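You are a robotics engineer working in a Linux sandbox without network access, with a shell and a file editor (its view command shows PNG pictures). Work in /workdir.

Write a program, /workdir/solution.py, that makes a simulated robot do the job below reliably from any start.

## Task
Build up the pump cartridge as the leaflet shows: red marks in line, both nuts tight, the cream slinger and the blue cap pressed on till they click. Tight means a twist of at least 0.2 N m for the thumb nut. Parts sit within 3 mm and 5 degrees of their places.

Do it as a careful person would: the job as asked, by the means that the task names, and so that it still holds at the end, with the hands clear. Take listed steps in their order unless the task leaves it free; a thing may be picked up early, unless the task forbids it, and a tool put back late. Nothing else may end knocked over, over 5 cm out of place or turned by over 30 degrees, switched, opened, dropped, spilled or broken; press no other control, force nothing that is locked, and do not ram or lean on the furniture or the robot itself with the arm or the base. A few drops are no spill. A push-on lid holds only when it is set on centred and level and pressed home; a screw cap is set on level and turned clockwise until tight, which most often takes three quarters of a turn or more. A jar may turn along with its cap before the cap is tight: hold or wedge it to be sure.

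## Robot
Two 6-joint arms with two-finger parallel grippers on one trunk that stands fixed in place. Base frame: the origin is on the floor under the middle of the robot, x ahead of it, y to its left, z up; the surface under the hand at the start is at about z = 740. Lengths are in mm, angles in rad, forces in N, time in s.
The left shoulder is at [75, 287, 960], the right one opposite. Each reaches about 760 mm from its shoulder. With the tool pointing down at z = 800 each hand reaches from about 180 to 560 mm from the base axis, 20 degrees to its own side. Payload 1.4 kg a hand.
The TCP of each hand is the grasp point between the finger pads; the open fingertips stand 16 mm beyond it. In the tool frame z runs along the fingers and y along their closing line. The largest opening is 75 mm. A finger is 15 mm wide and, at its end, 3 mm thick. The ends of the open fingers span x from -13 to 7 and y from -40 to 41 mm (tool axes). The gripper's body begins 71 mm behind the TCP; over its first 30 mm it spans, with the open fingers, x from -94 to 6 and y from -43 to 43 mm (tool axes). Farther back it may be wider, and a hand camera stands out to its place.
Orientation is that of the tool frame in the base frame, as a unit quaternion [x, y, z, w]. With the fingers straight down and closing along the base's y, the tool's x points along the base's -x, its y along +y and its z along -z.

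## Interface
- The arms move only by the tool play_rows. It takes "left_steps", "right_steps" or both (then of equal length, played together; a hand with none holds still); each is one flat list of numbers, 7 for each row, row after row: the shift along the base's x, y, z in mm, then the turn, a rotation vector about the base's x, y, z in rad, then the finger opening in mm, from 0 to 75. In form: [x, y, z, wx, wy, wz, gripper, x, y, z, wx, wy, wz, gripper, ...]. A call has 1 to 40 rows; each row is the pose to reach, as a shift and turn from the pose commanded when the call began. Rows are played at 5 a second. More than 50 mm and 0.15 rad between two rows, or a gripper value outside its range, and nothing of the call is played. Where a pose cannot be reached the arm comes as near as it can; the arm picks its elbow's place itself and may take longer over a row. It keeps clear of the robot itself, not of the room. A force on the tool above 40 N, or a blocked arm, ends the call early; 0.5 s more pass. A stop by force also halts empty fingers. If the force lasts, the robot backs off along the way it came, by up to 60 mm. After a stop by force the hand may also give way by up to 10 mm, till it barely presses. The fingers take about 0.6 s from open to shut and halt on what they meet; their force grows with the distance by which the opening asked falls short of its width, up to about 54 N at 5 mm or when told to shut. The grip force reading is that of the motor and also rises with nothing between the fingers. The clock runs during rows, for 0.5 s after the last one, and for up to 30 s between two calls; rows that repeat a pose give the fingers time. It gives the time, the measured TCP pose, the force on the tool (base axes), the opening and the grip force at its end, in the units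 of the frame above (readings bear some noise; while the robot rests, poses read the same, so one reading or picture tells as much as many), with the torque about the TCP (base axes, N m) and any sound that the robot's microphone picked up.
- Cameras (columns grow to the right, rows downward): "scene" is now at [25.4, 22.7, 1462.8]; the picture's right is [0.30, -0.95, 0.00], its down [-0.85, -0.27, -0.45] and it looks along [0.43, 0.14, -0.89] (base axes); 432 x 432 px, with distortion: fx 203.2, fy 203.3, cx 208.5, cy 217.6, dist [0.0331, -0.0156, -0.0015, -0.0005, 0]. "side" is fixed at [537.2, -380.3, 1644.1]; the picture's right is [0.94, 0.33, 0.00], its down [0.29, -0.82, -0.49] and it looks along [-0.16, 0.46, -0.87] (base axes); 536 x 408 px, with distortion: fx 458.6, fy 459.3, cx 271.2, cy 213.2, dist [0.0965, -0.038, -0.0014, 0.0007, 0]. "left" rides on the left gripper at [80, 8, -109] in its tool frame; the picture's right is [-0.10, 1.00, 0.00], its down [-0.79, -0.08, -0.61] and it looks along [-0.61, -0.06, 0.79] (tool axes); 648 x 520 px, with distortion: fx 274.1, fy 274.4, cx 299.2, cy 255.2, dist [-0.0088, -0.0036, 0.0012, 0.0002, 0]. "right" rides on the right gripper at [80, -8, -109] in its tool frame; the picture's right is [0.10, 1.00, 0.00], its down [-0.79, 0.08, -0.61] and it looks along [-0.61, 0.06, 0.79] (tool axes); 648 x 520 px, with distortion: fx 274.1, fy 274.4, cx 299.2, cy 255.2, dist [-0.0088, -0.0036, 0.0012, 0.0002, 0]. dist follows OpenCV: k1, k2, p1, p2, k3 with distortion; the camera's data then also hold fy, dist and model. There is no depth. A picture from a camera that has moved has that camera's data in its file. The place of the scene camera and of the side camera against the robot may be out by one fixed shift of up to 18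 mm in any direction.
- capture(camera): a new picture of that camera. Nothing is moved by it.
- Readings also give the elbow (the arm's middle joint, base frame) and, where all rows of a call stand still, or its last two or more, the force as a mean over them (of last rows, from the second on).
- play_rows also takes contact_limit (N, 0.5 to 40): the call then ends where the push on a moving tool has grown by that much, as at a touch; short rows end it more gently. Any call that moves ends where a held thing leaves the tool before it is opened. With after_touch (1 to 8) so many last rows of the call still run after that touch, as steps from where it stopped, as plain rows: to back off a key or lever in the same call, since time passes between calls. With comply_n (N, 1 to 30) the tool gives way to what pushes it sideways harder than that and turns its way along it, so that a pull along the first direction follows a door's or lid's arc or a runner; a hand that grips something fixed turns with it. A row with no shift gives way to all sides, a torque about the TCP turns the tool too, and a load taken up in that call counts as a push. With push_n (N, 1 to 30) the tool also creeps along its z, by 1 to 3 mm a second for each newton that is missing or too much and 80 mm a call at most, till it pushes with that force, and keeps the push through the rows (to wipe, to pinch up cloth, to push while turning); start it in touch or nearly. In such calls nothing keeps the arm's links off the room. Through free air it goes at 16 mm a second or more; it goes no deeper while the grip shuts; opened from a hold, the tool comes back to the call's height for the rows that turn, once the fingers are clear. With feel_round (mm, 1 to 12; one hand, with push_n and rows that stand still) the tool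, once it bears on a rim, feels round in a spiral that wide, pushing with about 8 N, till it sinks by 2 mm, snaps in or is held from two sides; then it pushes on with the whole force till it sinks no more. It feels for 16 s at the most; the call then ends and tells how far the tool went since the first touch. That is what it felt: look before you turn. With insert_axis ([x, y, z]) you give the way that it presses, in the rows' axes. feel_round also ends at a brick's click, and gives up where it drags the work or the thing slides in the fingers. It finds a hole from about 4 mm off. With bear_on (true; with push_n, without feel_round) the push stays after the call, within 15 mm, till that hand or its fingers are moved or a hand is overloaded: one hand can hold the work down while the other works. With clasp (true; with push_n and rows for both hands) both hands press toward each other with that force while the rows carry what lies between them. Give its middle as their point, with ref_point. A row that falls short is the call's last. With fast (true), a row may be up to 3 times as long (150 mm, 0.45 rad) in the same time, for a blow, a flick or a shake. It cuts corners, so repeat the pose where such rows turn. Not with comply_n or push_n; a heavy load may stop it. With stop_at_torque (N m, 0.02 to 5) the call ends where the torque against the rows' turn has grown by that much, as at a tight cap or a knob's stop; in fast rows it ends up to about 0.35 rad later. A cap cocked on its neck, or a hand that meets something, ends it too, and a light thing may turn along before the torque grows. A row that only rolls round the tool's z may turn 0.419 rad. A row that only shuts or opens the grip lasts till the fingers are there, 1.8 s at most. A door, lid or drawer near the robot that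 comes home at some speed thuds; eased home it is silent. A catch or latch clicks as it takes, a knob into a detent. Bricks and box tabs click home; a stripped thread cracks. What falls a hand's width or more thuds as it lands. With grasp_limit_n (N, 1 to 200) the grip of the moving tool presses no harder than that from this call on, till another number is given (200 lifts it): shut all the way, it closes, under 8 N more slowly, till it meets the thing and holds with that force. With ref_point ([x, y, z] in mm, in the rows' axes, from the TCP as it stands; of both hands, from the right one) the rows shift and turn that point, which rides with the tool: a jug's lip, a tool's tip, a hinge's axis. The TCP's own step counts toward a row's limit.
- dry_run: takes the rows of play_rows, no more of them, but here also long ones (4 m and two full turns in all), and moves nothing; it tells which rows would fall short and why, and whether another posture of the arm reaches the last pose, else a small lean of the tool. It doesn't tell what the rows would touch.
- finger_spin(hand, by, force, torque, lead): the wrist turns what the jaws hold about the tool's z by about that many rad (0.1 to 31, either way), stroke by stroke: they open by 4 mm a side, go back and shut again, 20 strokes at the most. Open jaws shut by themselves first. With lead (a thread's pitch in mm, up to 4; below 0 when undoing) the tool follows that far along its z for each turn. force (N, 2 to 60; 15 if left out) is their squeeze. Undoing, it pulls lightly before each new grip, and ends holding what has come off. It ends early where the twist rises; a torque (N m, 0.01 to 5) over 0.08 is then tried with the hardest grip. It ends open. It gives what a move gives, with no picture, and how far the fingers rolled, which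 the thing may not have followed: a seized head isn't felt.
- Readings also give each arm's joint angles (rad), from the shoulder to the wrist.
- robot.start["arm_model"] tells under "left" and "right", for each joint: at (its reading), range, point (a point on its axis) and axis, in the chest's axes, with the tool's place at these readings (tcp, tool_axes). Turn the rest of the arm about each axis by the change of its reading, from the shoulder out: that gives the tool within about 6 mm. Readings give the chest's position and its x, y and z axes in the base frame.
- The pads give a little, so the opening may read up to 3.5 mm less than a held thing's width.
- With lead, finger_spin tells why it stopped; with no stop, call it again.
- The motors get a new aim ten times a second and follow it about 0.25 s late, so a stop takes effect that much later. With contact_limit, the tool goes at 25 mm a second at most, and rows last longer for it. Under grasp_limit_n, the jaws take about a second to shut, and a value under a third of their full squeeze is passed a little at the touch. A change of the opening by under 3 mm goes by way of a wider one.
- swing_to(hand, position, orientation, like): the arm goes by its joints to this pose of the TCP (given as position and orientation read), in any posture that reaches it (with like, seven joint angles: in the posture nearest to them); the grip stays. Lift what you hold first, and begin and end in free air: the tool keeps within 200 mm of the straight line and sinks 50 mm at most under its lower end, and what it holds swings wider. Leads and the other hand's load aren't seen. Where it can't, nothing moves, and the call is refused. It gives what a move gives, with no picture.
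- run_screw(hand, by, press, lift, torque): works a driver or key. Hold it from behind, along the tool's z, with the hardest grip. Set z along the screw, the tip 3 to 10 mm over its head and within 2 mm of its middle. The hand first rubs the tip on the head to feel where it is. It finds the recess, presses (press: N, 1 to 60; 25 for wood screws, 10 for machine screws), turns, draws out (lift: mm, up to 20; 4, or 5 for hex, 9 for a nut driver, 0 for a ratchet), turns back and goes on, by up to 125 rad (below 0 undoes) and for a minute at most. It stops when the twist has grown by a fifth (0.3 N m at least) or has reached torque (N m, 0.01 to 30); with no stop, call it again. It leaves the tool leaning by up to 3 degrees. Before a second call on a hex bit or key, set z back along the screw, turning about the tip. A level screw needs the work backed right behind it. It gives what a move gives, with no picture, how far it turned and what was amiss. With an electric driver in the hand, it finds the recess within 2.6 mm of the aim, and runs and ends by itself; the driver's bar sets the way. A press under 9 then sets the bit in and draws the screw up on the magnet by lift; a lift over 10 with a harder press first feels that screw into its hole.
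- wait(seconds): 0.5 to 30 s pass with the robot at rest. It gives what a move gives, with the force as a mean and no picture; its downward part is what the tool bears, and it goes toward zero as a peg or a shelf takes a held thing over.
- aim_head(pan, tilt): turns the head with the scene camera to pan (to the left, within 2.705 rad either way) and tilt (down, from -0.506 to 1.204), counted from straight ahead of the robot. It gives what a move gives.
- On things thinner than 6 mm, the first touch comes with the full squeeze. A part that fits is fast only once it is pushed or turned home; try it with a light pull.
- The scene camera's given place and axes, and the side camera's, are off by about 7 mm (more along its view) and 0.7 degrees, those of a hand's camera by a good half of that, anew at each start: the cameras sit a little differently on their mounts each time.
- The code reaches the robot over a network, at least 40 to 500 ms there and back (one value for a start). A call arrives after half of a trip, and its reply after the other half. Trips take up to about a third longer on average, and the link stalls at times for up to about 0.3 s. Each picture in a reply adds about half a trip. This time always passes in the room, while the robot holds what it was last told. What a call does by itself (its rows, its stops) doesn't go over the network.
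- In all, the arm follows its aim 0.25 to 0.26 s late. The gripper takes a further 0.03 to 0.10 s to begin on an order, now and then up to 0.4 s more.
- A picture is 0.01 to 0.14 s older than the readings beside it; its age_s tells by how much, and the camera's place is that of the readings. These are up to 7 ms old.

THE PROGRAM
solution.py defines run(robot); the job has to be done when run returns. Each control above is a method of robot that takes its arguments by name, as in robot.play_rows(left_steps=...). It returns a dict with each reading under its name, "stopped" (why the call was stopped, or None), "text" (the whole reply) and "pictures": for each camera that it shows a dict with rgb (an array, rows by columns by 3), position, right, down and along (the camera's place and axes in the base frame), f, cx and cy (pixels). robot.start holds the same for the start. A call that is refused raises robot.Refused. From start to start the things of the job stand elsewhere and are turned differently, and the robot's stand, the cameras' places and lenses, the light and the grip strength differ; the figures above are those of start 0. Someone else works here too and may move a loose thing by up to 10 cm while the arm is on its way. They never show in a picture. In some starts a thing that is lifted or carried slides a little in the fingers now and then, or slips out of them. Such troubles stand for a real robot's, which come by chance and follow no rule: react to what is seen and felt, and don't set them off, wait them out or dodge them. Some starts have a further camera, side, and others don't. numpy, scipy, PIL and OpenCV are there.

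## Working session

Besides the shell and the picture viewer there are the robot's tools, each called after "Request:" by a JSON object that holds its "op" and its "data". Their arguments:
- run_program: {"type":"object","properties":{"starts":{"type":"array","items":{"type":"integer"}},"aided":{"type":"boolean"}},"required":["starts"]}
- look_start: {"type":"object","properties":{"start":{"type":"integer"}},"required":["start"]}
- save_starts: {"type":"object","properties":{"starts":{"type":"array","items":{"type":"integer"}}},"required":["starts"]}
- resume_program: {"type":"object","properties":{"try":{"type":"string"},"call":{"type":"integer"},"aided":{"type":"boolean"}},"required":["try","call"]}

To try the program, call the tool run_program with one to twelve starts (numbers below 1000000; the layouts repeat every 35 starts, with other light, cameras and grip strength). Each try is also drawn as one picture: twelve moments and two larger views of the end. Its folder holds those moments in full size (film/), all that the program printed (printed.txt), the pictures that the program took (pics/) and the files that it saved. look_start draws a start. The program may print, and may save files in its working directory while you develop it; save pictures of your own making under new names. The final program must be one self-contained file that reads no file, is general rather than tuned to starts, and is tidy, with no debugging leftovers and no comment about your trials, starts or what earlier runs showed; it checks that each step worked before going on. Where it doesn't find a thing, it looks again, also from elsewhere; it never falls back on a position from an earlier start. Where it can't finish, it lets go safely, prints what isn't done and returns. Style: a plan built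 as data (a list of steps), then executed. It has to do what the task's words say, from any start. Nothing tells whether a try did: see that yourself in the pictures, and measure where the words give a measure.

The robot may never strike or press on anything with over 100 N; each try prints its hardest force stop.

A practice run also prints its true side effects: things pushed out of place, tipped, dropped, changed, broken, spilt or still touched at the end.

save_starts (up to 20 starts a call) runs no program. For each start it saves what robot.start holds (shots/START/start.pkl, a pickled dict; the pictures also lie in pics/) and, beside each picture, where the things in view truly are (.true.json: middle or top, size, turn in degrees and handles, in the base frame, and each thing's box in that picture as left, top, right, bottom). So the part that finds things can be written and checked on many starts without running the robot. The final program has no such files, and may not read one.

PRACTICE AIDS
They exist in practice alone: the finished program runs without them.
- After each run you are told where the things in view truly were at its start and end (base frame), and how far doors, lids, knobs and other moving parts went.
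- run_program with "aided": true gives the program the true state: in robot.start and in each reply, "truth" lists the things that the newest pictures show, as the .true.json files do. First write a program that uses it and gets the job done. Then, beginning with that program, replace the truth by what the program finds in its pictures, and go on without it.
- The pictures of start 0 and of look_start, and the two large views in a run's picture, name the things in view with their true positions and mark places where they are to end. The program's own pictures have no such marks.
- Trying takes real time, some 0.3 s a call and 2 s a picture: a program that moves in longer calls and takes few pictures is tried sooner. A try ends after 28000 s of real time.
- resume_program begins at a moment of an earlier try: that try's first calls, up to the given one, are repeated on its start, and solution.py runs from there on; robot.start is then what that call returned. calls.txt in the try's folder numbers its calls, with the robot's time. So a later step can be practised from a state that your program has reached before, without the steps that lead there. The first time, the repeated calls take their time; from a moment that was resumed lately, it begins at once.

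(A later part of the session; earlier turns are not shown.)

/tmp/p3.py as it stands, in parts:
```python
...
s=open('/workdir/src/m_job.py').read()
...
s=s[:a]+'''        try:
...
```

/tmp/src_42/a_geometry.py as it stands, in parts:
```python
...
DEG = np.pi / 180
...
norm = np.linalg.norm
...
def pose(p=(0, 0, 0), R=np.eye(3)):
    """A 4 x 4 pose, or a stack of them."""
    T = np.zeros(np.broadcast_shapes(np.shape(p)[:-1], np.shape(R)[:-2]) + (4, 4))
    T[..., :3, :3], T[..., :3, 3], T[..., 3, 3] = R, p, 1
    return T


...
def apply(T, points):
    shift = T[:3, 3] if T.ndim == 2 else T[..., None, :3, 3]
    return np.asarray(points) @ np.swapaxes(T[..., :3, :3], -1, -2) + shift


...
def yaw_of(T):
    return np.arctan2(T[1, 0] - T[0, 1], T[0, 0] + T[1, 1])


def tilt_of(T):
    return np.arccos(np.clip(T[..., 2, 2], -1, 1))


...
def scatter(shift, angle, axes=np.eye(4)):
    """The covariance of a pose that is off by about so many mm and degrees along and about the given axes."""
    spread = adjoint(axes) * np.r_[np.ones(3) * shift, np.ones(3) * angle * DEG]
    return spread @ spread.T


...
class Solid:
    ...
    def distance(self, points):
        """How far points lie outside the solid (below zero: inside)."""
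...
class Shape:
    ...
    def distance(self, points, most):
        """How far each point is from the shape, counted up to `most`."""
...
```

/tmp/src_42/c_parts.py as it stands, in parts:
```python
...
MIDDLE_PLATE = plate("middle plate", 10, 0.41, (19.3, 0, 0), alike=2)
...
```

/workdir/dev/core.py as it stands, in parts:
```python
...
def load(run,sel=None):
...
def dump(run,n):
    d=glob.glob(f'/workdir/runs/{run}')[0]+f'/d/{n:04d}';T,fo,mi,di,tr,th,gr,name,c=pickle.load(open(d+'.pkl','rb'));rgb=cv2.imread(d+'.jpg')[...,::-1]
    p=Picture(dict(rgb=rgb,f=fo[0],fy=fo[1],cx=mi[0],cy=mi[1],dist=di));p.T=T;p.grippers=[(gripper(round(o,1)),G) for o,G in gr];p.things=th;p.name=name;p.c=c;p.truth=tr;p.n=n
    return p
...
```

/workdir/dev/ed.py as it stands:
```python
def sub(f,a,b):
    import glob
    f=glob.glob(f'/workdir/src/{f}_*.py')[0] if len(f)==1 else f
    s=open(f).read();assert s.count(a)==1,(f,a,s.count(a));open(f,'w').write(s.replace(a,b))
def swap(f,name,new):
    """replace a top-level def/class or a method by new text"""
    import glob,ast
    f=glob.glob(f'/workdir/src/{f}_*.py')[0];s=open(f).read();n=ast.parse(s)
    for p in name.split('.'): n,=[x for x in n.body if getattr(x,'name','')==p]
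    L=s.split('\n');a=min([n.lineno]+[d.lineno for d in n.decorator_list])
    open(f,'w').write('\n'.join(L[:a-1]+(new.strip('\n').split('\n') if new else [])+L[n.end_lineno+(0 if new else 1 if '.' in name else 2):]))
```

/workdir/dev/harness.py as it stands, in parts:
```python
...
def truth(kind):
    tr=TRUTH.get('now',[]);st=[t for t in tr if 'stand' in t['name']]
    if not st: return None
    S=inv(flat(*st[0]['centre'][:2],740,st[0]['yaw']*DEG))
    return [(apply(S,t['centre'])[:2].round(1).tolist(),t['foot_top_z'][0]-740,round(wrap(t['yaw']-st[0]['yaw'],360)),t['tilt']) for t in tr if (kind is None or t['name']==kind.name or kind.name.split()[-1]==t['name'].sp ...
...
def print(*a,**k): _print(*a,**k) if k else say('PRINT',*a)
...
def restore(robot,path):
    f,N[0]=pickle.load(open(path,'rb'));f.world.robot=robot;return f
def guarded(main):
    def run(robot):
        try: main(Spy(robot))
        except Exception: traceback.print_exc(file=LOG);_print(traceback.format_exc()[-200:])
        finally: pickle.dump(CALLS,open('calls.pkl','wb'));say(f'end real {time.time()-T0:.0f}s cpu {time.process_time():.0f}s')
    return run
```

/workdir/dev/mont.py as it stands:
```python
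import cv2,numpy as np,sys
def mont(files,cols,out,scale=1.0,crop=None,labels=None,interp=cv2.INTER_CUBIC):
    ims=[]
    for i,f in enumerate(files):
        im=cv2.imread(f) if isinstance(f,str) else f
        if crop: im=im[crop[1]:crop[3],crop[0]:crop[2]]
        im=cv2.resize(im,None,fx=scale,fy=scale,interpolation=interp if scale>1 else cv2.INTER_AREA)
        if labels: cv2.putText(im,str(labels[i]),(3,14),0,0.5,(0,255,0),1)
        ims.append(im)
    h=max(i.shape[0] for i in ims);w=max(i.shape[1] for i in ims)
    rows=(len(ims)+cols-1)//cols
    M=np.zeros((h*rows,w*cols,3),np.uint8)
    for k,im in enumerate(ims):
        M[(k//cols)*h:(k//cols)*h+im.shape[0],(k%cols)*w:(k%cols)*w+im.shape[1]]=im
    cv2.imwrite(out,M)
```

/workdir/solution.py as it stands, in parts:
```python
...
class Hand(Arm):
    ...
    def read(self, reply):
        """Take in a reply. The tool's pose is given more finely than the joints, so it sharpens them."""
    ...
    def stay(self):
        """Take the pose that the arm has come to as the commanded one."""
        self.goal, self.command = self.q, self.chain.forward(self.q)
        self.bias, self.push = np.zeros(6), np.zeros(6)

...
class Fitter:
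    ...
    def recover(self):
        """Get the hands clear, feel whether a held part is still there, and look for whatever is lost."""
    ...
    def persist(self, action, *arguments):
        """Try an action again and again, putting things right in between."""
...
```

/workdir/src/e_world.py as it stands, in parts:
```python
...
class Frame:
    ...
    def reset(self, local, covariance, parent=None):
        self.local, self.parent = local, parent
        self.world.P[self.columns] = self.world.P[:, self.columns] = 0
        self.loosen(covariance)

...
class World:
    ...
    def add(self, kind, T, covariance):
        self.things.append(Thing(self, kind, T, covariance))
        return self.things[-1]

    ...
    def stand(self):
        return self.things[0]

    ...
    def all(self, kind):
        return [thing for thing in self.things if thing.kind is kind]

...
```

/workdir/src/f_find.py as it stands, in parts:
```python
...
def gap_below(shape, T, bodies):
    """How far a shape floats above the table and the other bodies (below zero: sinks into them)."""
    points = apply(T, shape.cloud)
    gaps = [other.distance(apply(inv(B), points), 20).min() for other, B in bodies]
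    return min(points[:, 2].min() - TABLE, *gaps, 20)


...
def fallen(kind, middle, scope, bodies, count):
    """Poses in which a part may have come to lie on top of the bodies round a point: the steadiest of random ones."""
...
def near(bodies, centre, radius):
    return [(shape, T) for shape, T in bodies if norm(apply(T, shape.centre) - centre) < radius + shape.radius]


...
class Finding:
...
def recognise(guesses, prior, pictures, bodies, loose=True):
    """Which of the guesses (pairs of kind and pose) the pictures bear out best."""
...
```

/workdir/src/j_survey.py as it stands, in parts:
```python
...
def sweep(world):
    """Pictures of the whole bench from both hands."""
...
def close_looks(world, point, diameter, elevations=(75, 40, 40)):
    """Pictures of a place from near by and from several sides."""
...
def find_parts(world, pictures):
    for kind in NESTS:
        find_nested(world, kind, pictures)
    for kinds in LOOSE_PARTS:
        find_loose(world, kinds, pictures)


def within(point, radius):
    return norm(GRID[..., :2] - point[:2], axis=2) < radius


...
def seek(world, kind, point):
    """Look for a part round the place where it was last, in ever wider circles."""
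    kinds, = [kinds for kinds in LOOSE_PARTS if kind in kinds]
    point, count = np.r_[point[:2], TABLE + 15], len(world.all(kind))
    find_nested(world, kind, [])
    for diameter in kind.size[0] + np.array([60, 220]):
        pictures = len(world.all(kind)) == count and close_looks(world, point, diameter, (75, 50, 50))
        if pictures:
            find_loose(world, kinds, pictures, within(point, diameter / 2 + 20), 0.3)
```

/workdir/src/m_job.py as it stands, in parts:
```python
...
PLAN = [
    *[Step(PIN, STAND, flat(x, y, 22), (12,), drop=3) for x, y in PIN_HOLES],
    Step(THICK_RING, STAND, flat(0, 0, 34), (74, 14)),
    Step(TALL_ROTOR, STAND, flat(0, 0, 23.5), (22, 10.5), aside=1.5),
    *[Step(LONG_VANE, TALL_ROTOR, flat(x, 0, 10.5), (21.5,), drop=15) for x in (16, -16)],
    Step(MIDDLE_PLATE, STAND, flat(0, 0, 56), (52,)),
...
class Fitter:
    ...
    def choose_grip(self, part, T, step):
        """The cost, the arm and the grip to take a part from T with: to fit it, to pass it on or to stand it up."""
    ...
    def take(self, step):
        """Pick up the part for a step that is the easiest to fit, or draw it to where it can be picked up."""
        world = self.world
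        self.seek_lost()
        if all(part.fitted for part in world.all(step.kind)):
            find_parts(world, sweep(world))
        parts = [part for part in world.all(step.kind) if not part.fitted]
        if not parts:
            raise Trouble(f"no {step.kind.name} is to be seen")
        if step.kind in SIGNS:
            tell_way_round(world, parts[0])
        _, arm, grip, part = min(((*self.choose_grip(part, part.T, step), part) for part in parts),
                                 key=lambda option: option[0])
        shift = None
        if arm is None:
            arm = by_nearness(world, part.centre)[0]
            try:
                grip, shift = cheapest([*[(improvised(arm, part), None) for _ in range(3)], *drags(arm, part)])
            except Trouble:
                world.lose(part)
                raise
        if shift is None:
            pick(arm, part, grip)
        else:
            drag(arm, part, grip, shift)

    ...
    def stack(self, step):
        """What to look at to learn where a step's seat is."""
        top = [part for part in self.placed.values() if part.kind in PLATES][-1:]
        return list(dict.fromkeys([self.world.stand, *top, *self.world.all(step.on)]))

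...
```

```bash
cd /workdir; grep -n "def fallen" -A22 src/f_find.py; grep -n "def play" -A45 src/h_hands.py; grep -n "seek(" src/*.py; diff -r /tmp/src_42 src | head -120
```

```text
132:def fallen(kind, middle, scope, bodies, count):
133-    """Poses in which a part may have come to lie on top of the bodies round a point: the steadiest of random ones."""
134-    shape, tries = kind.shape, 25 * count
135-    points = shape.skin[0][::1 + len(shape.skin[0]) // int(20 * shape.radius)]
136-    steps = np.arange(-scope - shape.radius - 2, scope + shape.radius + 2)
137-    cells = middle + np.array(list(product(steps, steps, [0])))
138-    floor = floor_under(cells, bodies).reshape(len(steps), -1)
139-    tilts = RANDOM.uniform(0, 1 if kind in PLATES else np.pi, tries)
140-    tilts[::5] = np.round(tilts[::5] / (np.pi / 2)) * np.pi / 2
141-    yaws, spins = RANDOM.uniform(0, 2 * np.pi, (2, tries))
142-    poses = pose(middle + RANDOM.uniform(-scope, scope, (tries, 3))) @ turn(Z, yaws) @ turn(Y, tilts) @ turn(Z, spins)
143-    ways, found = turn(Z, angles(8))[:, :3, 0], []
144-    for T in poses:
145-        offsets = (points - shape.centre) @ T[:3, :3].T
146-        x, y, _ = (offsets + T[:3, 3] - cells[0]).round().astype(int).T
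147-        gaps = offsets[:, 2] + T[2, 3] - floor[x, y]
148-        wobble = np.where(ways @ offsets.T > 0, gaps, np.inf).min(1).max() - gaps.min()
149-        found.append((wobble + RANDOM.uniform(0, shape.radius / 12), raised(T, -gaps.min()) @ pose(-shape.centre)))
150-    return [T for _, T in sorted(found, key=lambda entry: entry[0])[:count]]
151-
152-
153-def near(bodies, centre, radius):
154-    return [(shape, T) for shape, T in bodies if norm(apply(T, shape.centre) - centre) < radius + shape.radius]
51:    def play(self, postures, opening=None, **options):
52-        """Go through the postures, one row each (more where a step is long)."""
53-        world, postures = self.world, np.array(postures)
54-        if np.isnan(postures).any():
55-            raise Trouble(f"the {self.name} arm does not reach that far")
56-        if norm(postures - self.goal, axis=1).max() > 0.02:
57-            self.way_back = []
58-        self.asked = self.asked if opening is None else float(np.clip(opening, 0, WIDEST))
59-        if self.gentle and self.asked > 0:
60-            self.gentle, options["grasp_limit_n"] = False, NO_GRASP_LIMIT
61-        poses = []
62-        for A, B in pairwise([self.command, *self.aim(postures)]):
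63-            d = untwist(inv(A) @ B) / (3 if options.get("fast") else 1)
64-            count = 1 + int(max(norm(d[:3]) / 48, norm(d[3:]) / 0.146))
65-            poses += list(between(A, B, np.arange(1, count + 1) / count))
66-        for first in range(0, len(poses), 40):
67-            some, C = poses[first:first + 40], self.command
68-            rows = [(*(T[:3, 3] - C[:3, 3]), *rotvec(T[:3, :3] @ C[:3, :3].T), self.asked) for T in some]
69-            reply = world.robot.play_rows(**{self.name + "_steps": np.ravel(rows).tolist()}, **options)
70-            for arm in world.arms:
71-                arm.read(reply)
72-            self.command = some[-1]
73-            world.listen(reply)
74-            if reply["stopped"] or "out of reach" in reply["text"]:
75-                if not reply["stopped"]:
76-                    way = np.vstack([self.goal, postures])
77-                    self.way_back = way[norm(way - self.q, axis=1).argmin()::-1][:4]
78-                for arm in world.arms:
79-                    arm.stay()
80-                raise Stopped(reply["stopped"] or f"the {self.name} arm fell short")
81-        self.goal = postures[-1]
82-
83-    def paced(self, waypoints, pace):
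84-        """Rows along a path of postures, at most `pace` mm apart, easing in and out."""
85-        dense = np.vstack([np.linspace(a, b, 16) for a, b in pairwise(waypoints)])
86-        T = self.chain.forward(dense)
87-        steps = np.maximum(norm(np.diff(T[:, :3, 3], axis=0), axis=1) / pace,
88-                           norm(rotvec((inv(T[:-1]) @ T[1:])[:, :3, :3]), axis=1) / 0.14)
89-        way = np.r_[0, np.cumsum(steps + 1e-9)]
90-        k = np.arange(int(way[-1]) + 3)
91-        ease = np.cumsum(np.minimum.reduce([(k + 1) / 2, (len(k) - k) / 3, np.ones(len(k))]))
92-        return np.transpose([np.interp(ease / ease[-1] * way[-1], way, joint) for joint in dense.T])
93-
94-    def straight(self, *poses, pace=25.0):
95-        """Rows that take the tool along straight lines through the poses."""
96-        corners = [self.forward(self.goal), *poses]
src/j_survey.py:261:def seek(world, kind, point):
src/m_job.py:498:                seek(world, kind, point)
diff -r /tmp/src_42/e_world.py src/e_world.py
235,236c235,238
<         if up @ T[2, :3] > 0.995 and (np.count_nonzero(up) == 1 or thing.kind.alike == ROUND and up[2] == 0):
<             floor = TABLE + 15 * (apply(T, corners)[:, 2].min() > TABLE + 7.5)
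---
>         is_level = up @ T[2, :3] > 0.995 and (np.count_nonzero(up) == 1 or thing.kind.alike == ROUND and up[2] == 0)
>         height = apply(T, corners)[:, 2].min() - TABLE
>         if is_level and height < 28:
>             floor = TABLE + 15 * (height > 7.5)
diff -r /tmp/src_42/f_find.py src/f_find.py
131a132,152
> def fallen(kind, middle, scope, bodies, count):
>     """Poses in which a part may have come to lie on top of the bodies round a point: the steadiest of random ones."""
>     shape, tries = kind.shape, 25 * count
>     points = shape.skin[0][::1 + len(shape.skin[0]) // int(20 * shape.radius)]
>     steps = np.arange(-scope - shape.radius - 2, scope + shape.radius + 2)
>     cells = middle + np.array(list(product(steps, steps, [0])))
>     floor = floor_under(cells, bodies).reshape(len(steps), -1)
>     tilts = RANDOM.uniform(0, 1 if kind in PLATES else np.pi, tries)
>     tilts[::5] = np.round(tilts[::5] / (np.pi / 2)) * np.pi / 2
>     yaws, spins = RANDOM.uniform(0, 2 * np.pi, (2, tries))
>     poses = pose(middle + RANDOM.uniform(-scope, scope, (tries, 3))) @ turn(Z, yaws) @ turn(Y, tilts) @ turn(Z, spins)
>     ways, found = turn(Z, angles(8))[:, :3, 0], []
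>     for T in poses:
>         offsets = (points - shape.centre) @ T[:3, :3].T
>         x, y, _ = (offsets + T[:3, 3] - cells[0]).round().astype(int).T
>         gaps = offsets[:, 2] + T[2, 3] - floor[x, y]
>         wobble = np.where(ways @ offsets.T > 0, gaps, np.inf).min(1).max() - gaps.min()
>         found.append((wobble + RANDOM.uniform(0, shape.radius / 12), raised(T, -gaps.min()) @ pose(-shape.centre)))
>     return [T for _, T in sorted(found, key=lambda entry: entry[0])[:count]]
> 
> 
191c212,213
<     centre = np.mean([apply(T, kind.shape.centre) for kind, T in guesses], 0)
---
>     centres = np.array([apply(T, kind.shape.centre) for kind, T in guesses])
>     centre, scope = centres.mean(0), np.ptp(centres[:, :2], axis=0).min() / 2
194c216
<     views = best_views(pictures, centre, 1.1 * radius + off + 4, known if loose else bodies, 4)
---
>     views = best_views(pictures, centre, 1.1 * radius + scope + off + 4, known if loose else bodies, 4)
diff -r /tmp/src_42/j_survey.py src/j_survey.py
242a243,260
> def find_on_stand(world, kind, pictures):
>     """What the pictures show most clearly of a part that may have fallen on the stand or the stack."""
>     bodies, best, is_large = near(world.bodies(), world.stand.centre, 90), Finding(), kind.mass > 0.1
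>     places, scope, count = ([(0, 0)] * 6, 45, 250) if is_large else (product(range(-60, 61, 30), (-42, -14, 14, 42)), 15, 70)
> 
>     def checked(poses, off):
>         prior = scatter(off, 10, pose(kind.shape.centre))
>         finding = recognise([(kind, T) for T in poses], prior, pictures, bodies, False)
>         if finding.kind:
>             finding.merit -= 0.1 * max(-gap_below(kind.shape, finding.T, bodies) - 1.5, 0)
>         return finding
> 
>     for x, y in places:
>         finding = checked(fallen(kind, apply(world.stand.T, (x, y, 0)), scope, bodies, count), 9 if is_large else 6)
>         best = max(best, checked([finding.T], 3) if finding.kind else finding)
>     return best
> 
> 
diff -r /tmp/src_42/m_job.py src/m_job.py
37c37
< EASY_REACH = 460  # from the nearer shoulder to the stand
---
> EASY_REACH = 475  # from the nearer shoulder to the stand
```

```bash
cd /workdir; cat > dev/e92.py <<'EOF'
from ed import *
swap('j','find_on_stand','''
def find_on_stand(world, kind, pictures):
    """What the pictures show most clearly of a part that may have fallen on the stand or the stack."""
    bodies, best, is_large = near(world.bodies(), world.stand.centre, 90), Finding(), kind.mass > 0.1
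    places = [(0, 0)] * 6 if is_large else product(range(-60, 61, 30), (-42, -14, 14, 42))
    scope, count, off = (45, 250, 9) if is_large else (15, 70, 6)

    def checked(poses, off):
        prior = scatter(off, 10, pose(kind.shape.centre))
        finding = recognise([(kind, T) for T in poses], prior, pictures, bodies, False)
        if finding.kind:
            finding.merit -= 0.1 * max(-gap_below(kind.shape, finding.T, bodies) - 1.5, 0)
        return finding

    for x, y in places:
        finding = checked(fallen(kind, apply(world.stand.T, (x, y, 0)), scope, bodies, count), off)
        best = max(best, checked([finding.T], 3) if finding.kind else finding)
    return best


def seek_on_stand(world, kind, least):
    pictures = close_looks(world, apply(world.stand.T, 50 * Z), 170, (75, 50, 50))
    finding = find_on_stand(world, kind, pictures) if pictures else Finding()
    if finding.merit > least:
        world.add(kind, finding.T, scatter(3, 3)).proof = finding.proof
''')
sub('j','''within(point, diameter / 2 + 20), 0.3)
''','''within(point, diameter / 2 + 20), 0.3)
    if len(world.all(kind)) == count and kind.mass > 0.1 and norm((point - world.stand.centre)[:2]) < 130:
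        seek_on_stand(world, kind, 0.52)
''')
sub('m','''            find_parts(world, sweep(world))
        parts =''','''            find_parts(world, sweep(world))
        if all(part.fitted for part in world.all(step.kind)):
            seek_on_stand(world, step.kind, 0.38)
        parts =''')
EOF
cd dev && python e92.py; cat core.py | head -60; grep -n "mass" ../src/c_parts.py | head; cat > t85.py <<'EOF'
from core import *
run=glob.glob('/workdir/runs/043_start415')[0]
f,n=pickle.load(open(run+'/ck_0198.pkl','rb'));w=f.world
print([(k.name,k.mass) for k in dict.fromkeys(s.kind for s in PLAN)])
w.things.remove(w.all(MIDDLE_PLATE)[0])
P=[dump('043*415',n) for n in (211,213,215)]
w.stand.reset(P[-1].things[0][1],scatter(1,1))
t=time.time();r=find_on_stand(w,MIDDLE_PLATE,P)
print(round(r.merit,2),apply(r.T,r.kind.shape.centre),yaw_of(r.T)/DEG,tilt_of(r.T)/DEG,time.time()-t,flush=True)
part=w.add(MIDDLE_PLATE,r.T,scatter(3,3))
print(tilt_of(part.T)/DEG,part.centre)
step=[s for s in PLAN if s.kind is MIDDLE_PLATE][0]
f.wishes={}
t=time.time();c,arm,grip=f.choose_grip(part,part.T,step);print(c,arm and arm.name,time.time()-t)
EOF
python t85.py
```

```text
"""dev: loads the src modules into one namespace"""
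import os;os.environ['OPENBLAS_NUM_THREADS']='1'
import glob,pickle,sys,time
for _f in sorted(glob.glob('/workdir/src/[a-y]_*.py')): exec(compile(open(_f).read(),_f,'exec'))
np.set_printoptions(suppress=True,linewidth=200,precision=2)
from mont import mont
def load(run,sel=None):
    import lib1
    L=pickle.load(open(f'/workdir/runs/{run}/log.pkl','rb'));out=[]
    for n,_,m in L:
        if n=='snap' and m['cam'] in lib1.K and (sel is None or sel(m)):
            p=Picture(dict(m,rgb=cv2.imread(f'/workdir/runs/{run}/'+m['file'])[...,::-1]));p.h=m['cam'];p.name=m['file'];p.truth=m['truth']
            p.state={h:(lib1.K[h].qmeas(m['state'],h),m['state'][h+'_opening']) for h in lib1.K};out.append(p)
    np.set_printoptions(suppress=True,linewidth=200,precision=2)
    return out
def goto(w,p):
    for a in w.arms: a.moved(*p.state[a.name])
    a=getattr(w,p.h);w.place(p,a);return a
def draw(p,bodies,scale=2,centre=None,box=None,flip=True,gamma=.8,dots=True):
    c0=np.zeros(2,int);sz=p.size
    if centre is not None:
        sz=np.array([box,box]);c0=np.clip(p.pixels(np.array(centre,float))-box/2,0,p.size-box).astype(int)
    im=(255*(p.rgb[c0[1]:c0[1]+sz[1],c0[0]:c0[0]+sz[0],::-1]/255)**gamma).astype('uint8')
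    im=cv2.resize(im,None,fx=scale,fy=scale,interpolation=cv2.INTER_CUBIC)
    for k,(s,T) in enumerate(bodies):
        v=View(p,apply(T,s.centre),s.radius,[b for j,b in enumerate(bodies) if j!=k]);o=v.outline(s,T)
        for u in (o[0]+v.corner-c0+.5)*scale-.5: cv2.circle(im,tuple(int(a) for a in np.round(u)),0 if scale<5 else 1,[(0,255,0),(255,255,0),(255,0,255)][k%3],-1)
    return im[::-1,::-1].copy() if flip else im
def ortho(P,z,xr,yr,s=1.,best=False):
    G=np.stack(np.meshgrid(np.arange(xr[1],xr[0],-s),np.arange(yr[1],yr[0],-s),[z],indexing='ij'),-1)[:,:,0];S=0;W=1e-20
    for p in P:
        u=p.pixels(G);m=cv2.dilate(p.cover(p.grippers),np.ones((15,15)))
        w=p.shows(u)*(sample(m,u)==0)*(300/norm(G-p.T[:3,3],axis=-1))**(6 if not best else 30);S=S+sample(p.rgb,u,cv2.INTER_CUBIC)*w[...,None];W=W+w
    return (S/W[...,None]).astype('uint8')[...,::-1].copy()
from scipy.spatial import cKDTree
def shapefit(items,make,th,prior,iters=4,play=1.,sd=3.,reach=4,name=''):
    """items: list of [pictures,T,bodies]"""
    th=np.array(th,float);n=len(th);th0=th.copy()
    for it in range(iters):
        H=np.eye(n)/np.array(sd)**2;g=H@(th0-th);Q=[];R=[]
        for item in items:
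            P,T=item[:2];mk=(lambda t:make(t,*item[3:]));m0=mk(th);ms=[mk(th+.05*e) for e in np.eye(n)]
            V=[View(p,apply(T,m0.centre),m0.radius+10,item[2]) for p in P]
            f=align(m0,T,prior,V,reach if it<2 else 2,play);item[1]=T=f.T;Q.append(f.quality);rows=[]
            if f.quality<.3: continue
            for k,v in enumerate(V):
                px,nn,ln,gr,mo=v.outline(m0,T)
                if len(px)<5: continue
                wd=(reach/2.5 if it<2 else .8);pl,st=v.steps(px,nn,reach);tr=st/(1+(pl/wd)**2)**2;b=np.arange(len(px)),tr.argmax(1);o=px+nn*pl[b][:,None]
                def res(m):
                    a=v.outline(m,T);d,i=cKDTree(np.c_[a[0],a[3]*100,a[1]*8]).query(np.c_[px,gr*100,nn*8]);return ((px-a[0][i])*unit(a[1][i]+nn)).sum(1)
                A=np.array([-res(m)/.05 for m in ms]).T;w=tr[b]*np.minimum(ln/3,1)*(np.abs(A).max(1)<5)/.16
                S=np.zeros((len(px),2*len(V)));S[:,2*k:2*k+2]=nn;rows.append((A,np.c_[mo,S],w,pl[b]))
            A,Jm,w,r=map(np.concatenate,zip(*rows));K=np.diag(np.r_[np.zeros(6),np.full(2*len(V),play**-2)]);K[:6,:6]=np.linalg.inv(prior)
            Hp=np.linalg.inv(Jm.T@(Jm*w[:,None])+K);C=A.T@(Jm*w[:,None])
            H+=A.T@(A*w[:,None])-C@Hp@C.T;g+=A.T@(w*r)-C@Hp@(Jm.T@(w*r))
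        th=th+np.linalg.solve(H,g)*1.2
    print(name,th.round(2),'sd',np.sqrt(np.diag(np.linalg.inv(H))).round(2),'q',np.mean(Q).round(2),np.min(Q).round(2),len(Q))
    return th
import copyreg
27:    mass: float = 0.0
58:def plate(name, height, mass, *bores, alike=1):
64:    return Kind(name, STEEL, shape, alike, mass=mass, pinches=pinches)
105:    alike=2, mass=0.22, pinches=[pinch(X, 8, 42), pinch(Y, 14, 42), *body_pinches(18, 26)])
108:    alike=2, mass=0.15, pinches=[*[pinch(rot(a * Z) @ X, 12, 31) for a in angles(12)[:6]], *body_pinches(8)])
118:           ROUND, mass=0.06, pinches=[pinch(Y, 24.5, 11), pinch(Y, 24.5, 14, cost=0.4), pinch(Y, 15, 0.5, cost=0.8),
123:            ROUND, mass=0.03, pinches=[pinch(Y, 24, 14.5), pinch(Y, 24, 16, cost=0.3), pinch(Y, 17, 3, cost=0.8)])
125:               ROUND, mass=0.005, pinches=[pinch(Y, 24, 7), pinch(Y, 24, 9, cost=0.3), pinch(Y, 24, 3, cost=0.3),
128:           ROUND, mass=0.003, pinches=[pinch(Y, 14, 19), pinch(Y, 14, 22.5, cost=0.3), pinch(Y, 6, -1, cost=1.5)])
131:             ROUND, mass=0.003, pinches=[pinch(Y, 14, 14), pinch(Y, 14, 16.5, cost=0.3), pinch(Y, 6, -1, cost=1.5),
[('dowel pin', 0.005), ('thick stator ring', 0.66), ('tall rotor', 0.22), ('long vane', 0.002), ('middle plate', 0.41), ('thin stator ring', 0.48), ('short rotor', 0.15), ('short vane', 0.002), ('end cover', 0.18), ('washer', 0.005), ('thumb nut', 0.06), ('bearing bush', 0.03), ('slinger', 0.005), ('blue cap', 0.003), ('red valve', 0.003)]
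0.62 [497.39 157.17 831.47] -91.39274838932188 36.08021877170749 20.519591331481934
36.08021877170749 [497.39 157.17 831.47]
3.2600330563122295 left 1.9113073348999023
```

```bash
cd /workdir; ls runs/043_start414 | head -50; ls runs/043_start414 | wc -l; grep -n "blocked" runs/043_start401/printed.txt | head -10; grep -n "Stopped" src/*.py
```

```text
calls.pkl
calls.txt
ck_0051.pkl
ck_0072.pkl
ck_0094.pkl
ck_0118.pkl
ck_0142.pkl
ck_0163.pkl
ck_0196.pkl
ck_0226.pkl
ck_0248.pkl
ck_0273.pkl
ck_0294.pkl
ck_0315.pkl
ck_0339.pkl
ck_0375.pkl
ck_0397.pkl
ck_0471.pkl
ck_0548.pkl
ck_0571.pkl
ck_0595.pkl
ck_0619.pkl
ck_0641.pkl
d
film
film.png
log.txt
pics
printed.txt
solution.py
30
src/h_hands.py:16:class Stopped(Trouble):
src/h_hands.py:80:                raise Stopped(reply["stopped"] or f"the {self.name} arm fell short")
src/m_job.py:263:        with suppress(Stopped):
src/m_job.py:375:        except Stopped as stop:
src/z_run.py:17:        print(f"Stopped: {trouble}. Not done: " + ", ".join(step.kind.name for step in left_to_do))
```

```bash
cd /workdir; ls runs/043_start414/d | tr '\n' ' '; sed -n '/def dump/,/^def [a-ce-z]/p' dev/core.py | head -20; cd dev; cat > t86.py <<'EOF'
from core import *
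s=sys.argv[1]
run=glob.glob(f'/workdir/runs/043_start{s}')[0]
cks=sorted(glob.glob(run+'/ck_*.pkl'))
ds=sorted({int(os.path.basename(x)[:4].strip('_.')) for x in glob.glob(run+'/d/*') if os.path.basename(x)[:3].isdigit()})
for ck in cks:
    f,n=pickle.load(open(ck,'rb'));w=f.world
    step=PLAN[len(f.placed)] if len(f.placed)<len(PLAN) else None
    if step is None or step.kind.mass<=0.1: continue
    c=int(ck[-8:-4]);P=[]
    for d in [d for d in ds if d<=c][::-1][:3]:
        p=dump(f'043*{s}',d)
        if p.distance(w.stand.centre)<400 and d>c-4:P.append(p)
    if not P: print(step.kind.name,'no pics');continue
    t=time.time();r=find_on_stand(w,step.kind,P)
    print(s,step.kind.name,len(P),round(r.merit,2),round(time.time()-t),flush=True)
EOF
(timeout 150 python t86.py 414 & timeout 150 python t86.py 412; wait)
```

```text
0003.jpg 0003.pkl 0005.jpg 0005.pkl 0007.jpg 0007.pkl 0009.jpg 0009.pkl 0011.jpg 0011.pkl 0013.jpg 0013.pkl 0015.jpg 0015.pkl 0017.jpg 0017.pkl 0019.jpg 0019.pkl 0022.jpg 0022.pkl 0024.jpg 0024.pkl 0026.jpg 0026.pkl 0028.jpg 0028.pkl 0030.jpg 0030.pkl 0032.jpg 0032.pkl 0035.jpg 0035.pkl 0037.jpg 0037.pkl 0039.jpg 0039.pkl 0041.jpg 0041.pkl 0043.jpg 0043.pkl 0045.jpg 0045.pkl 0047.jpg 0047.pkl 0049.jpg 0049.pkl 0051.jpg 0051.pkl 0053.jpg 0053.pkl 0055.jpg 0055.pkl 0060.jpg 0060.pkl 0063.jpg 0063.pkl 0064.jpg 0064.pkl 0071.jpg 0071.pkl 0072.jpg 0072.pkl 0075.jpg 0075.pkl 0077.jpg 0077.pkl 0082.jpg 0082.pkl 0085.jpg 0085.pkl 0086.jpg 0086.pkl 0093.jpg 0093.pkl 0094.jpg 0094.pkl 0097.jpg 0097.pkl 0099.jpg 0099.pkl 0104.jpg 0104.pkl 0107.jpg 0107.pkl 0108.jpg 0108.pkl 0117.jpg 0117.pkl 0118.jpg 0118.pkl 0120.jpg 0120.pkl 0122.jpg 0122.pkl 0128.jpg 0128.pkl 0131.jpg 0131.pkl 0132.jpg 0132.pkl 0141.jpg 0141.pkl 0142.jpg 0142.pkl 0145.jpg 0145.pkl 0147.jpg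 0147.pkl 0152.jpg 0152.pkl 0155.jpg 0155.pkl 0156.jpg 0156.pkl 0162.jpg 0162.pkl 0163.jpg 0163.pkl 0167.jpg 0167.pkl 0169.jpg 0169.pkl 0175.jpg 0175.pkl 0178.jpg 0178.pkl 0179.jpg 0179.pkl 0186.jpg 0186.pkl 0187.jpg 0187.pkl 0190.jpg 0190.pkl 0198.jpg 0198.pkl 0201.jpg 0201.pkl 0203.jpg 0203.pkl 0205.jpg 0205.pkl 0207.jpg 0207.pkl 0209.jpg 0209.pkl 0214.jpg 0214.pkl 0217.jpg 0217.pkl 0218.jpg 0218.pkl 0225.jpg 0225.pkl 0226.jpg 0226.pkl 0228.jpg 0228.pkl 0230.jpg 0230.pkl 0236.jpg 0236.pkl 0239.jpg 0239.pkl 0240.jpg 0240.pkl 0247.jpg 0247.pkl 0248.jpg 0248.pkl 0250.jpg 0250.pkl 0252.jpg 0252.pkl 0259.jpg 0259.pkl 0262.jpg 0262.pkl 0263.jpg 0263.pkl 0272.jpg 0272.pkl 0273.jpg 0273.pkl 0276.jpg 0276.pkl 0278.jpg 0278.pkl 0283.jpg 0283.pkl 0286.jpg 0286.pkl 0287.jpg 0287.pkl 0293.jpg 0293.pkl 0294.jpg 0294.pkl 0296.jpg 0296.pkl 0298.jpg 0298.pkl 0304.jpg 0304.pkl 0307.jpg 0307.pkl 0308.jpg 0308.pkl 0314.jpg 0314.pkl 0315.jpg 0315.pkl 0317.jpg 0317.pkl 0319.jpg 0319.pkl 0321.jpg 0321.pkl 0327.jpg 0327.pkl 0330.jpg 0330.pkl 0331.jpg 0331.pkl 0338.jpg 0338.pkl 0339.jpg 0339.pkl 0341.jpg 0341.pkl 0343.jpg 0343.pkl 0349.jpg 0349.pkl 0352.jpg 0352.pkl 0353.jpg 0353.pkl 0363.jpg 0363.pkl 0366.jpg 0366.pkl 0367.jpg 0367.pkl 0374.jpg 0374.pkl 0375.jpg 0375.pkl 0377.jpg 0377.pkl 0379.jpg 0379.pkl 0384.jpg 0384.pkl 0387.jpg 0387.pkl 0388.jpg 0388.pkl 0396.jpg 0396.pkl 0397.jpg 0397.pkl 0399.jpg 0399.pkl 0401.jpg 0401.pkl 0407.jpg 0407.pkl 0410.jpg 0410.pkl 0411.jpg 0411.pkl 0424.jpg 0424.pkl 0454.jpg 0454.pkl 0455.jpg 0455.pkl 0459.jpg 0459.pkl 0468.jpg 0468.pkl 0471.jpg 0471.pkl 0473.jpg 0473.pkl 0475.jpg 0475.pkl 0480.jpg 0480.pkl 0483.jpg 0483.pkl 0484.jpg 0484.pkl 0498.jpg 0498.pkl 0535.jpg 0535.pkl 0545.jpg 0545.pkl 0548.jpg 0548.pkl 0550.jpg 0550.pkl 0552.jpg 0552.pkl 0557.jpg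 0557.pkl 0560.jpg 0560.pkl 0561.jpg 0561.pkl 0570.jpg 0570.pkl 0571.jpg 0571.pkl 0573.jpg 0573.pkl 0575.jpg 0575.pkl 0581.jpg 0581.pkl 0584.jpg 0584.pkl 0585.jpg 0585.pkl 0594.jpg 0594.pkl 0595.jpg 0595.pkl 0597.jpg 0597.pkl 0599.jpg 0599.pkl 0605.jpg 0605.pkl 0608.jpg 0608.pkl 0609.jpg 0609.pkl 0618.jpg 0618.pkl 0619.jpg 0619.pkl 0622.jpg 0622.pkl 0624.jpg 0624.pkl 0629.jpg 0629.pkl 0632.jpg 0632.pkl 0633.jpg 0633.pkl 0640.jpg 0640.pkl 0641.jpg 0641.pkl 0645.jpg 0645.pkl 0647.jpg 0647.pkl def dump(run,n):
    d=glob.glob(f'/workdir/runs/{run}')[0]+f'/d/{n:04d}';T,fo,mi,di,tr,th,gr,name,c=pickle.load(open(d+'.pkl','rb'));rgb=cv2.imread(d+'.jpg')[...,::-1]
    p=Picture(dict(rgb=rgb,f=fo[0],fy=fo[1],cx=mi[0],cy=mi[1],dist=di));p.T=T;p.grippers=[(gripper(round(o,1)),G) for o,G in gr];p.things=th;p.name=name;p.c=c;p.truth=tr;p.n=n
    return p
def plan_view(w,s=.42,extra=()):
412 thick stator ring 2 0.28 16
414 thick stator ring 2 0.27 19
412 tall rotor 2 0.23 23
414 tall rotor 2 0.19 22
412 middle plate 2 0.16 21
middle plate no pics
414 thin stator ring 2 0.27 23
412 thin stator ring 2 0.22 26
414 short rotor 2 0.24 26
412 short rotor 2 0.11 27
414 end cover 2 0.2 29
412 end cover 2 0.19 26
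```

```bash
cd /workdir; cat dev/stub.py; cat dev/x1.py; grep -n -i "left the\|slip\|trying" runs/043_start415/log.txt | head -20; sed -n 195,225p runs/043_start415/calls.txt | cut -c1-150; ls dev/*.py | tr '\n' ' ' | cut -c1-1500
```

```text
import sys;sys.path.insert(0,'/workdir/dev')
import core
for f in ('harness','x1'): exec(compile(open(f'/workdir/dev/{f}.py').read(),f'/workdir/dev/{f}.py','exec'),core.__dict__)
run=core.run
ATTEMPTS=7;LIMIT[0]=3600
def main(robot):
    f=Fitter(robot);w=f.world
    f.persist(f.survey);say('found',len(w.things));checkpoint(f,'survey')
    for leeway in LEEWAYS:
        try: f.persist(f.bring_stand_near,leeway)
        except Trouble as e: say('GAVE UP stand',e)
        ok=f.can_build();say('CAN BUILD',leeway,ok,[round(reach_of(a,w.stand.centre)) for a in w.arms])
        if ok: break
    checkpoint(f,'stand')
    for k,st in enumerate(PLAN):
        try:
            if st.on is STAND or any(t.fitted for t in w.all(st.on)): f.persist(f.carry_out,st)
        except TimeUp: raise
        except Exception as e:
            say('GAVE UP',st.kind.name,repr(e))
            if not isinstance(e,Trouble): traceback.print_exc(file=LOG)
            if st.kind in PLATES: break
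            with suppress(Trouble): f.recover()
        checkpoint(f,f'{k+1} {st.kind.name}')
    f.persist(f.leave)
    for p in range(2):
        by_nearness(w,w.stand.centre)[0].look_at(ring(w.stand.centre+40*Z,100),(25,65)[p]);say('END',[(t['name'].split()[-1],) for t in TRUTH.get('now',[])].__len__(),truth(None))
run=guarded(main)
241: 207 !! play_rows stopped in row 13 (left hand): the held thing left the tool; the commanded pose is now the measured one ['stopped in row 13 (left hand): the held thing left the tool; the commanded pose is now the measured one']
242: 207 Fitter.line_up TROUBLE stopped in row 13 (left hand): the held thing left the tool; the commanded pose is now the measured one
243: 207 PRINT trying again: stopped in row 13 (left hand): the held thing left the tool; the commanded pose is now the measured one
363: 321 PRINT trying again: no middle plate is to be seen
405: 379 PRINT trying again: no middle plate is to be seen
451: 437 PRINT trying again: no middle plate is to be seen
502: 495 PRINT trying again: no middle plate is to be seen
553: 553 PRINT trying again: no middle plate is to be seen
195 526.3 s play_rows
196 528.7 s play_rows
197 528.8 s capture
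198 529.1 s capture
199 538.1 s play_rows
200 538.2 s capture
201 542.5 s play_rows
202 542.5 s capture
203 546.5 s play_rows
204 548.5 s play_rows
205 550.3 s play_rows
206 553.3 s play_rows
207 556.5 s play_rows
208 557.9 s play_rows
209 561.4 s play_rows
210 564.7 s play_rows
211 564.8 s capture
212 568.7 s play_rows
213 568.8 s capture
214 573.3 s play_rows
215 573.4 s capture
216 581.4 s play_rows
217 581.5 s capture
218 585.4 s play_rows
219 585.5 s capture
220 589.2 s play_rows
221 589.3 s capture
222 600.2 s play_rows
223 600.3 s capture
224 606.3 s play_rows
225 606.4 s capture
dev/build.py dev/cl.py dev/core.py dev/e1.py dev/e2.py dev/e3.py dev/e4.py dev/e5.py dev/e90.py dev/e91.py dev/e92.py dev/ed.py dev/endv.py dev/harness.py dev/lib0.py dev/lib1.py dev/mk_layouts.py dev/mock.py dev/mock2.py dev/mont.py dev/pv.py dev/seq.py dev/show.py dev/sm.py dev/stub.py dev/survey_sol.py dev/t1.py dev/t10.py dev/t11.py dev/t12.py dev/t13.py dev/t14.py dev/t15.py dev/t16.py dev/t17.py dev/t18.py dev/t19.py dev/t2.py dev/t20.py dev/t21.py dev/t22.py dev/t23.py dev/t24.py dev/t25.py dev/t26.py dev/t27.py dev/t28.py dev/t29.py dev/t3.py dev/t30.py dev/t31.py dev/t32.py dev/t33.py dev/t34.py dev/t35.py dev/t36.py dev/t37.py dev/t38.py dev/t39.py dev/t4.py dev/t40.py dev/t41.py dev/t42.py dev/t43.py dev/t44.py dev/t45.py dev/t46.py dev/t47.py dev/t48.py dev/t49.py dev/t5.py dev/t50.py dev/t51.py dev/t52.py dev/t53.py dev/t54.py dev/t55.py dev/t56.py dev/t57.py dev/t58.py dev/t59.py dev/t6.py dev/t60.py dev/t61.py dev/t62.py dev/t63.py dev/t64.py dev/t65.py dev/t66.py dev/t67.py dev/t68.py dev/t69.py dev/t7.py dev/t70.py dev/t71.py dev/t72.py dev/t73.py dev/t74.py dev/t75.py dev/t76.py dev/t8.py dev/t80.py dev/t81.py dev/t82.py dev/t83.py dev/t84.py dev/t85.py dev/t86.py dev/t9.py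 dev/unused.py dev/vis0.py dev/x1.py dev/x2.py dev/x3.py dev/x_dry.py dev/x_full.py 
```

```bash
cd /workdir; cat dev/x2.py; echo ------; cat dev/x3.py; echo -----; grep -n "def checkpoint" -A25 dev/harness.py; ls -d runs/043*415
```

```text
ATTEMPTS=3;LIMIT[0]=1000
def main(robot):
    f=Fitter(robot);w=f.world;rng=np.random.default_rng(int(os.getcwd().split('start')[-1]))
    f.persist(f.survey);say('found',len(w.things));checkpoint(f,'survey')
    def topple(kind,attempt):
        f.seek_lost()
        if not w.holder:
            g,a,t=cheapest((picking(a,t,t.T),a,t) for a in w.arms for t in w.all(kind) if not t.fitted)
            if tilt_of(t.T)>1: return
            pick(a,t,g)
        a=w.holder;t=a.held;keep=t.local
        for tool in islice(resting_places(a,a),int(rng.integers(0,24)),None):
            c=apply(tool@t.local,t.shape.centre)
            for k in range(20):
                y=rng.uniform(0,7);T=raised(pose(c)@turn(np.array([np.cos(y),np.sin(y),0]),0.75)@pose(-c)@tool,12)
                if np.isfinite(posture_cost(a,[T[None],raised(T,60)[None]],np.array([30.])))[0] and hand_gap(T[None],4,30,w.obstacles())[0]>4.5 and tilt_of(T)>2.2:
                    set_down(a,T);return
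    far=int(os.getcwd().split('start')[-1])%35==6
    kinds=[VALVE] if far else [SHORT_VANE,[PIN,LONG_VANE,NUT,CAP][int(rng.integers(4))],SHORT_VANE]
    if far:
        _shut=Hand.shut
        def shut(s,*a):
            p=s.look();say('before',p.n,s.T[:3,3],lean(s.T),s.T[:3,1],s.q,s.force,ab(VALVE));_shut(s,*a);p=s.look();say('after',p.n,s.opening,ab(VALVE))
        Hand.shut=shut
    for kind in kinds[:5]:
        try:
            far or f.persist(topple,kind);f.seek_lost()
            k=max(k for k,s in enumerate(PLAN) if s.kind is kind);st=PLAN[k];ghosts=[]
            hidden=[t for t in w.all(kind) if tilt_of(t.T)<1 and not far]
            for t in hidden: t.fitted=True
            for s in PLAN[:k]:
                if s.kind is kind: continue
                t=w.add(s.kind,f.seat(s),scatter(1,1));t.fitted=True;w.things.insert(1,w.things.pop());ghosts.append(t)
            say('TOPPLED',kind.name,[(t.centre.round(),round(tilt_of(t.T)/DEG)) for t in w.all(kind) if not t.fitted],ab(kind))
            def get(attempt):
                f.wishes={};return f.fetch(st)
            try:
                a,g=f.persist(get);a.lift(30);sight_held(a,a.look());say('GOT',kind.name,a.name,a.opening,round(tilt_of(a.held.T)/DEG),ab(kind))
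            finally:
                w.things=[t for t in w.things if t not in ghosts]
                for t in hidden: t.fitted=False
            f.put_aside(a)
        except TimeUp: raise
        except Exception as e:
            say('GAVE UP',kind.name,repr(e));traceback.print_exc(file=LOG)
            with suppress(Trouble):
                f.recover()
                if w.holder: f.put_aside(w.holder)
        checkpoint(f,'0 '+kind.name)
run=guarded(main)
------
ATTEMPTS=4;LIMIT[0]=2200
def main(robot):
    global TOPPLE
    f=Fitter(robot);w=f.world;S=int(os.getcwd().split('start')[-1])
    f.persist(f.survey);say('found',len(w.things));checkpoint(f,'survey')
    if S%35==6:
        TOPPLE=(9,5,13)[S//35%3];say('TOPPLE',TOPPLE)
        for s in PLAN[:-1]:
            t=w.add(s.kind,f.seat(s),scatter(1,1));t.fitted=True;w.things.insert(1,w.things.pop())
        _sh=Hand.shake
        def shake(s,*a):
            _sh(s,*a)
            if s.T[0,3]>720: say('shaken',s.look().n,s.T[:3,3],s.force,ab(VALVE))
        Hand.shake=shake
        def get(attempt):
            f.wishes={};return f.fetch(PLAN[-1])
        a,g=f.persist(get);a.lift(30);sight_held(a,a.look());say('GOT',a.name,a.opening,round(tilt_of(a.held.T)/DEG),ab(VALVE));return
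    f.persist(f.bring_stand_near);checkpoint(f,'stand')
    for k,st in enumerate(PLAN):
        if st.kind.mass>.1 and time.time()-T0<1600:
            try: f.persist(f.carry_out,st)
            except Trouble as e: say('GAVE UP',st.kind.name,e);f.persist(f.leave);break
            checkpoint(f,f'{k+1} {st.kind.name}')
    say('HOME',f.home.T[:2,3],yaw_of(f.home.T)/DEG)
    f.persist(f.put_stand_back);checkpoint(f,'back');f.persist(f.leave)
run=guarded(main)
-----
90:def checkpoint(f,tag):
91-    pickle.dump((f,N[0]),open(f'ck_{N[0]:04d}.pkl','wb'));say('==== checkpoint',tag,f'real {time.time()-T0:.0f}s cpu {time.process_time():.0f}s')
92-def restore(robot,path):
93-    f,N[0]=pickle.load(open(path,'rb'));f.world.robot=robot;return f
94-def guarded(main):
95-    def run(robot):
96-        try: main(Spy(robot))
97-        except Exception: traceback.print_exc(file=LOG);_print(traceback.format_exc()[-200:])
98-        finally: pickle.dump(CALLS,open('calls.pkl','wb'));say(f'end real {time.time()-T0:.0f}s cpu {time.process_time():.0f}s')
99-    return run
runs/043_start415
```

```bash
cd /workdir; cat > dev/x4.py <<'EOF'
ATTEMPTS=4;LIMIT[0]=420
def main(robot):
    f=restore(robot,'/workdir/runs/043_start415/ck_0198.pkl');w=f.world;N[0]=207
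    for a in w.arms: a.read(robot.start);a.stay()
    p=w.all(MIDDLE_PLATE)[0];w.things.remove(p);w.lost.append((MIDDLE_PLATE,w.stand.centre+[20,20,100]))
    f.recover();say('FOUND',[(t.centre,tilt_of(t.T)/DEG) for t in w.all(MIDDLE_PLATE)],ab(MIDDLE_PLATE))
    st=[s for s in PLAN if s.kind is MIDDLE_PLATE][0]
    f.persist(f.carry_out,st);say('DONE',truth(None))
run=guarded(main)
EOF
sed 's/x1/x4/' dev/stub.py > solution.py
```

```text
(no output)
```

Request:
{"op": "resume_program", "data": {"try": "043_start415", "call": 207, "aided": true}}

```text
start 415: the program ran to its end; ended at 741 s after 59 calls; force stops 0; side effects: none; picture: runs/044_start415/film.png
truly, at the start (base frame, mm): cartridge stand middle [491.0, 149.0, 794.0], turned -93.0 degrees; thick stator ring middle [335.0, 151.0, 751.0], turned 112.0 degrees; middle plate middle [434.0, 375.0, 760.0], turned -87.0 degrees; thin stator ring middle [279.0, 469.0, 761.0], turned -31.0 degrees; end cover middle [344.0, 300.0, 761.0], turned 107.0 degrees; tall rotor middle [524.0, 573.0, 766.0], turned -82.0 degrees; short rotor middle [615.0, 421.0, 762.0], turned -177.0 degrees; long vane middle [331.0, -90.0, 760.0], turned -90.0 degrees; short vane middle [669.0, -343.0, 748.0], turned -106.0 degrees; dowel pin middle [396.0, -90.0, 759.0], turned -90.0 degrees; clamp washer middle [396.0, -200.0, 764.0], turned -90.0 degrees; long vane middle [331.0, -145.0, 760.0], turned -90.0 degrees; short vane middle [267.0, -49.0, 748.0], turned 175.0 degrees; dowel pin middle [396.0, -145.0, 759.0], turned -90.0 degrees; clamp washer middle [396.0, -255.0, 764.0], turned -90.0 degrees; bearing bush middle [566.0, -13.0, 748.0], turned -88.0 degrees
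truly, at the end (base frame, mm): cartridge stand middle [491.0, 149.0, 794.0], turned -93.0 degrees; thick stator ring middle [490.0, 149.0, 785.0], turned -93.0 degrees; middle plate middle [497.0, 156.0, 831.0], turned -92.0 degrees; thin stator ring middle [279.0, 469.0, 761.0], turned -31.0 degrees; end cover middle [344.0, 300.0, 761.0], turned 107.0 degrees; tall rotor middle [491.0, 149.0, 789.0], turned -93.0 degrees; short rotor middle [615.0, 421.0, 762.0], turned -177.0 degrees; long vane middle [491.0, 164.0, 785.0], turned -92.0 degrees; clamp washer middle [396.0, -200.0, 764.0], turned -90.0 degrees; long vane middle [490.0, 133.0, 785.0], turned -92.0 degrees; short vane middle [267.0, -49.0, 748.0], turned 175.0 degrees; clamp washer middle [396.0, -255.0, 764.0], turned -90.0 degrees; bearing bush middle [566.0, -13.0, 748.0], turned -88.0 degrees; exhaust valve middle [430.0, 37.0, 750.0], turned 99.0 degrees; thumb nut middle [449.0, -32.0, 749.0], turned -143.0 degrees; thumb nut middle [599.0, -270.0, 749.0], turned 164.0 degrees
ness.py", line 11, in f
    if time.time()-T0>LIMIT[0] or os.path.exists('/workdir/STOP'): raise TimeUp()
                                                                   ^^^^^^^^^^^^^^
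core.TimeUp
```

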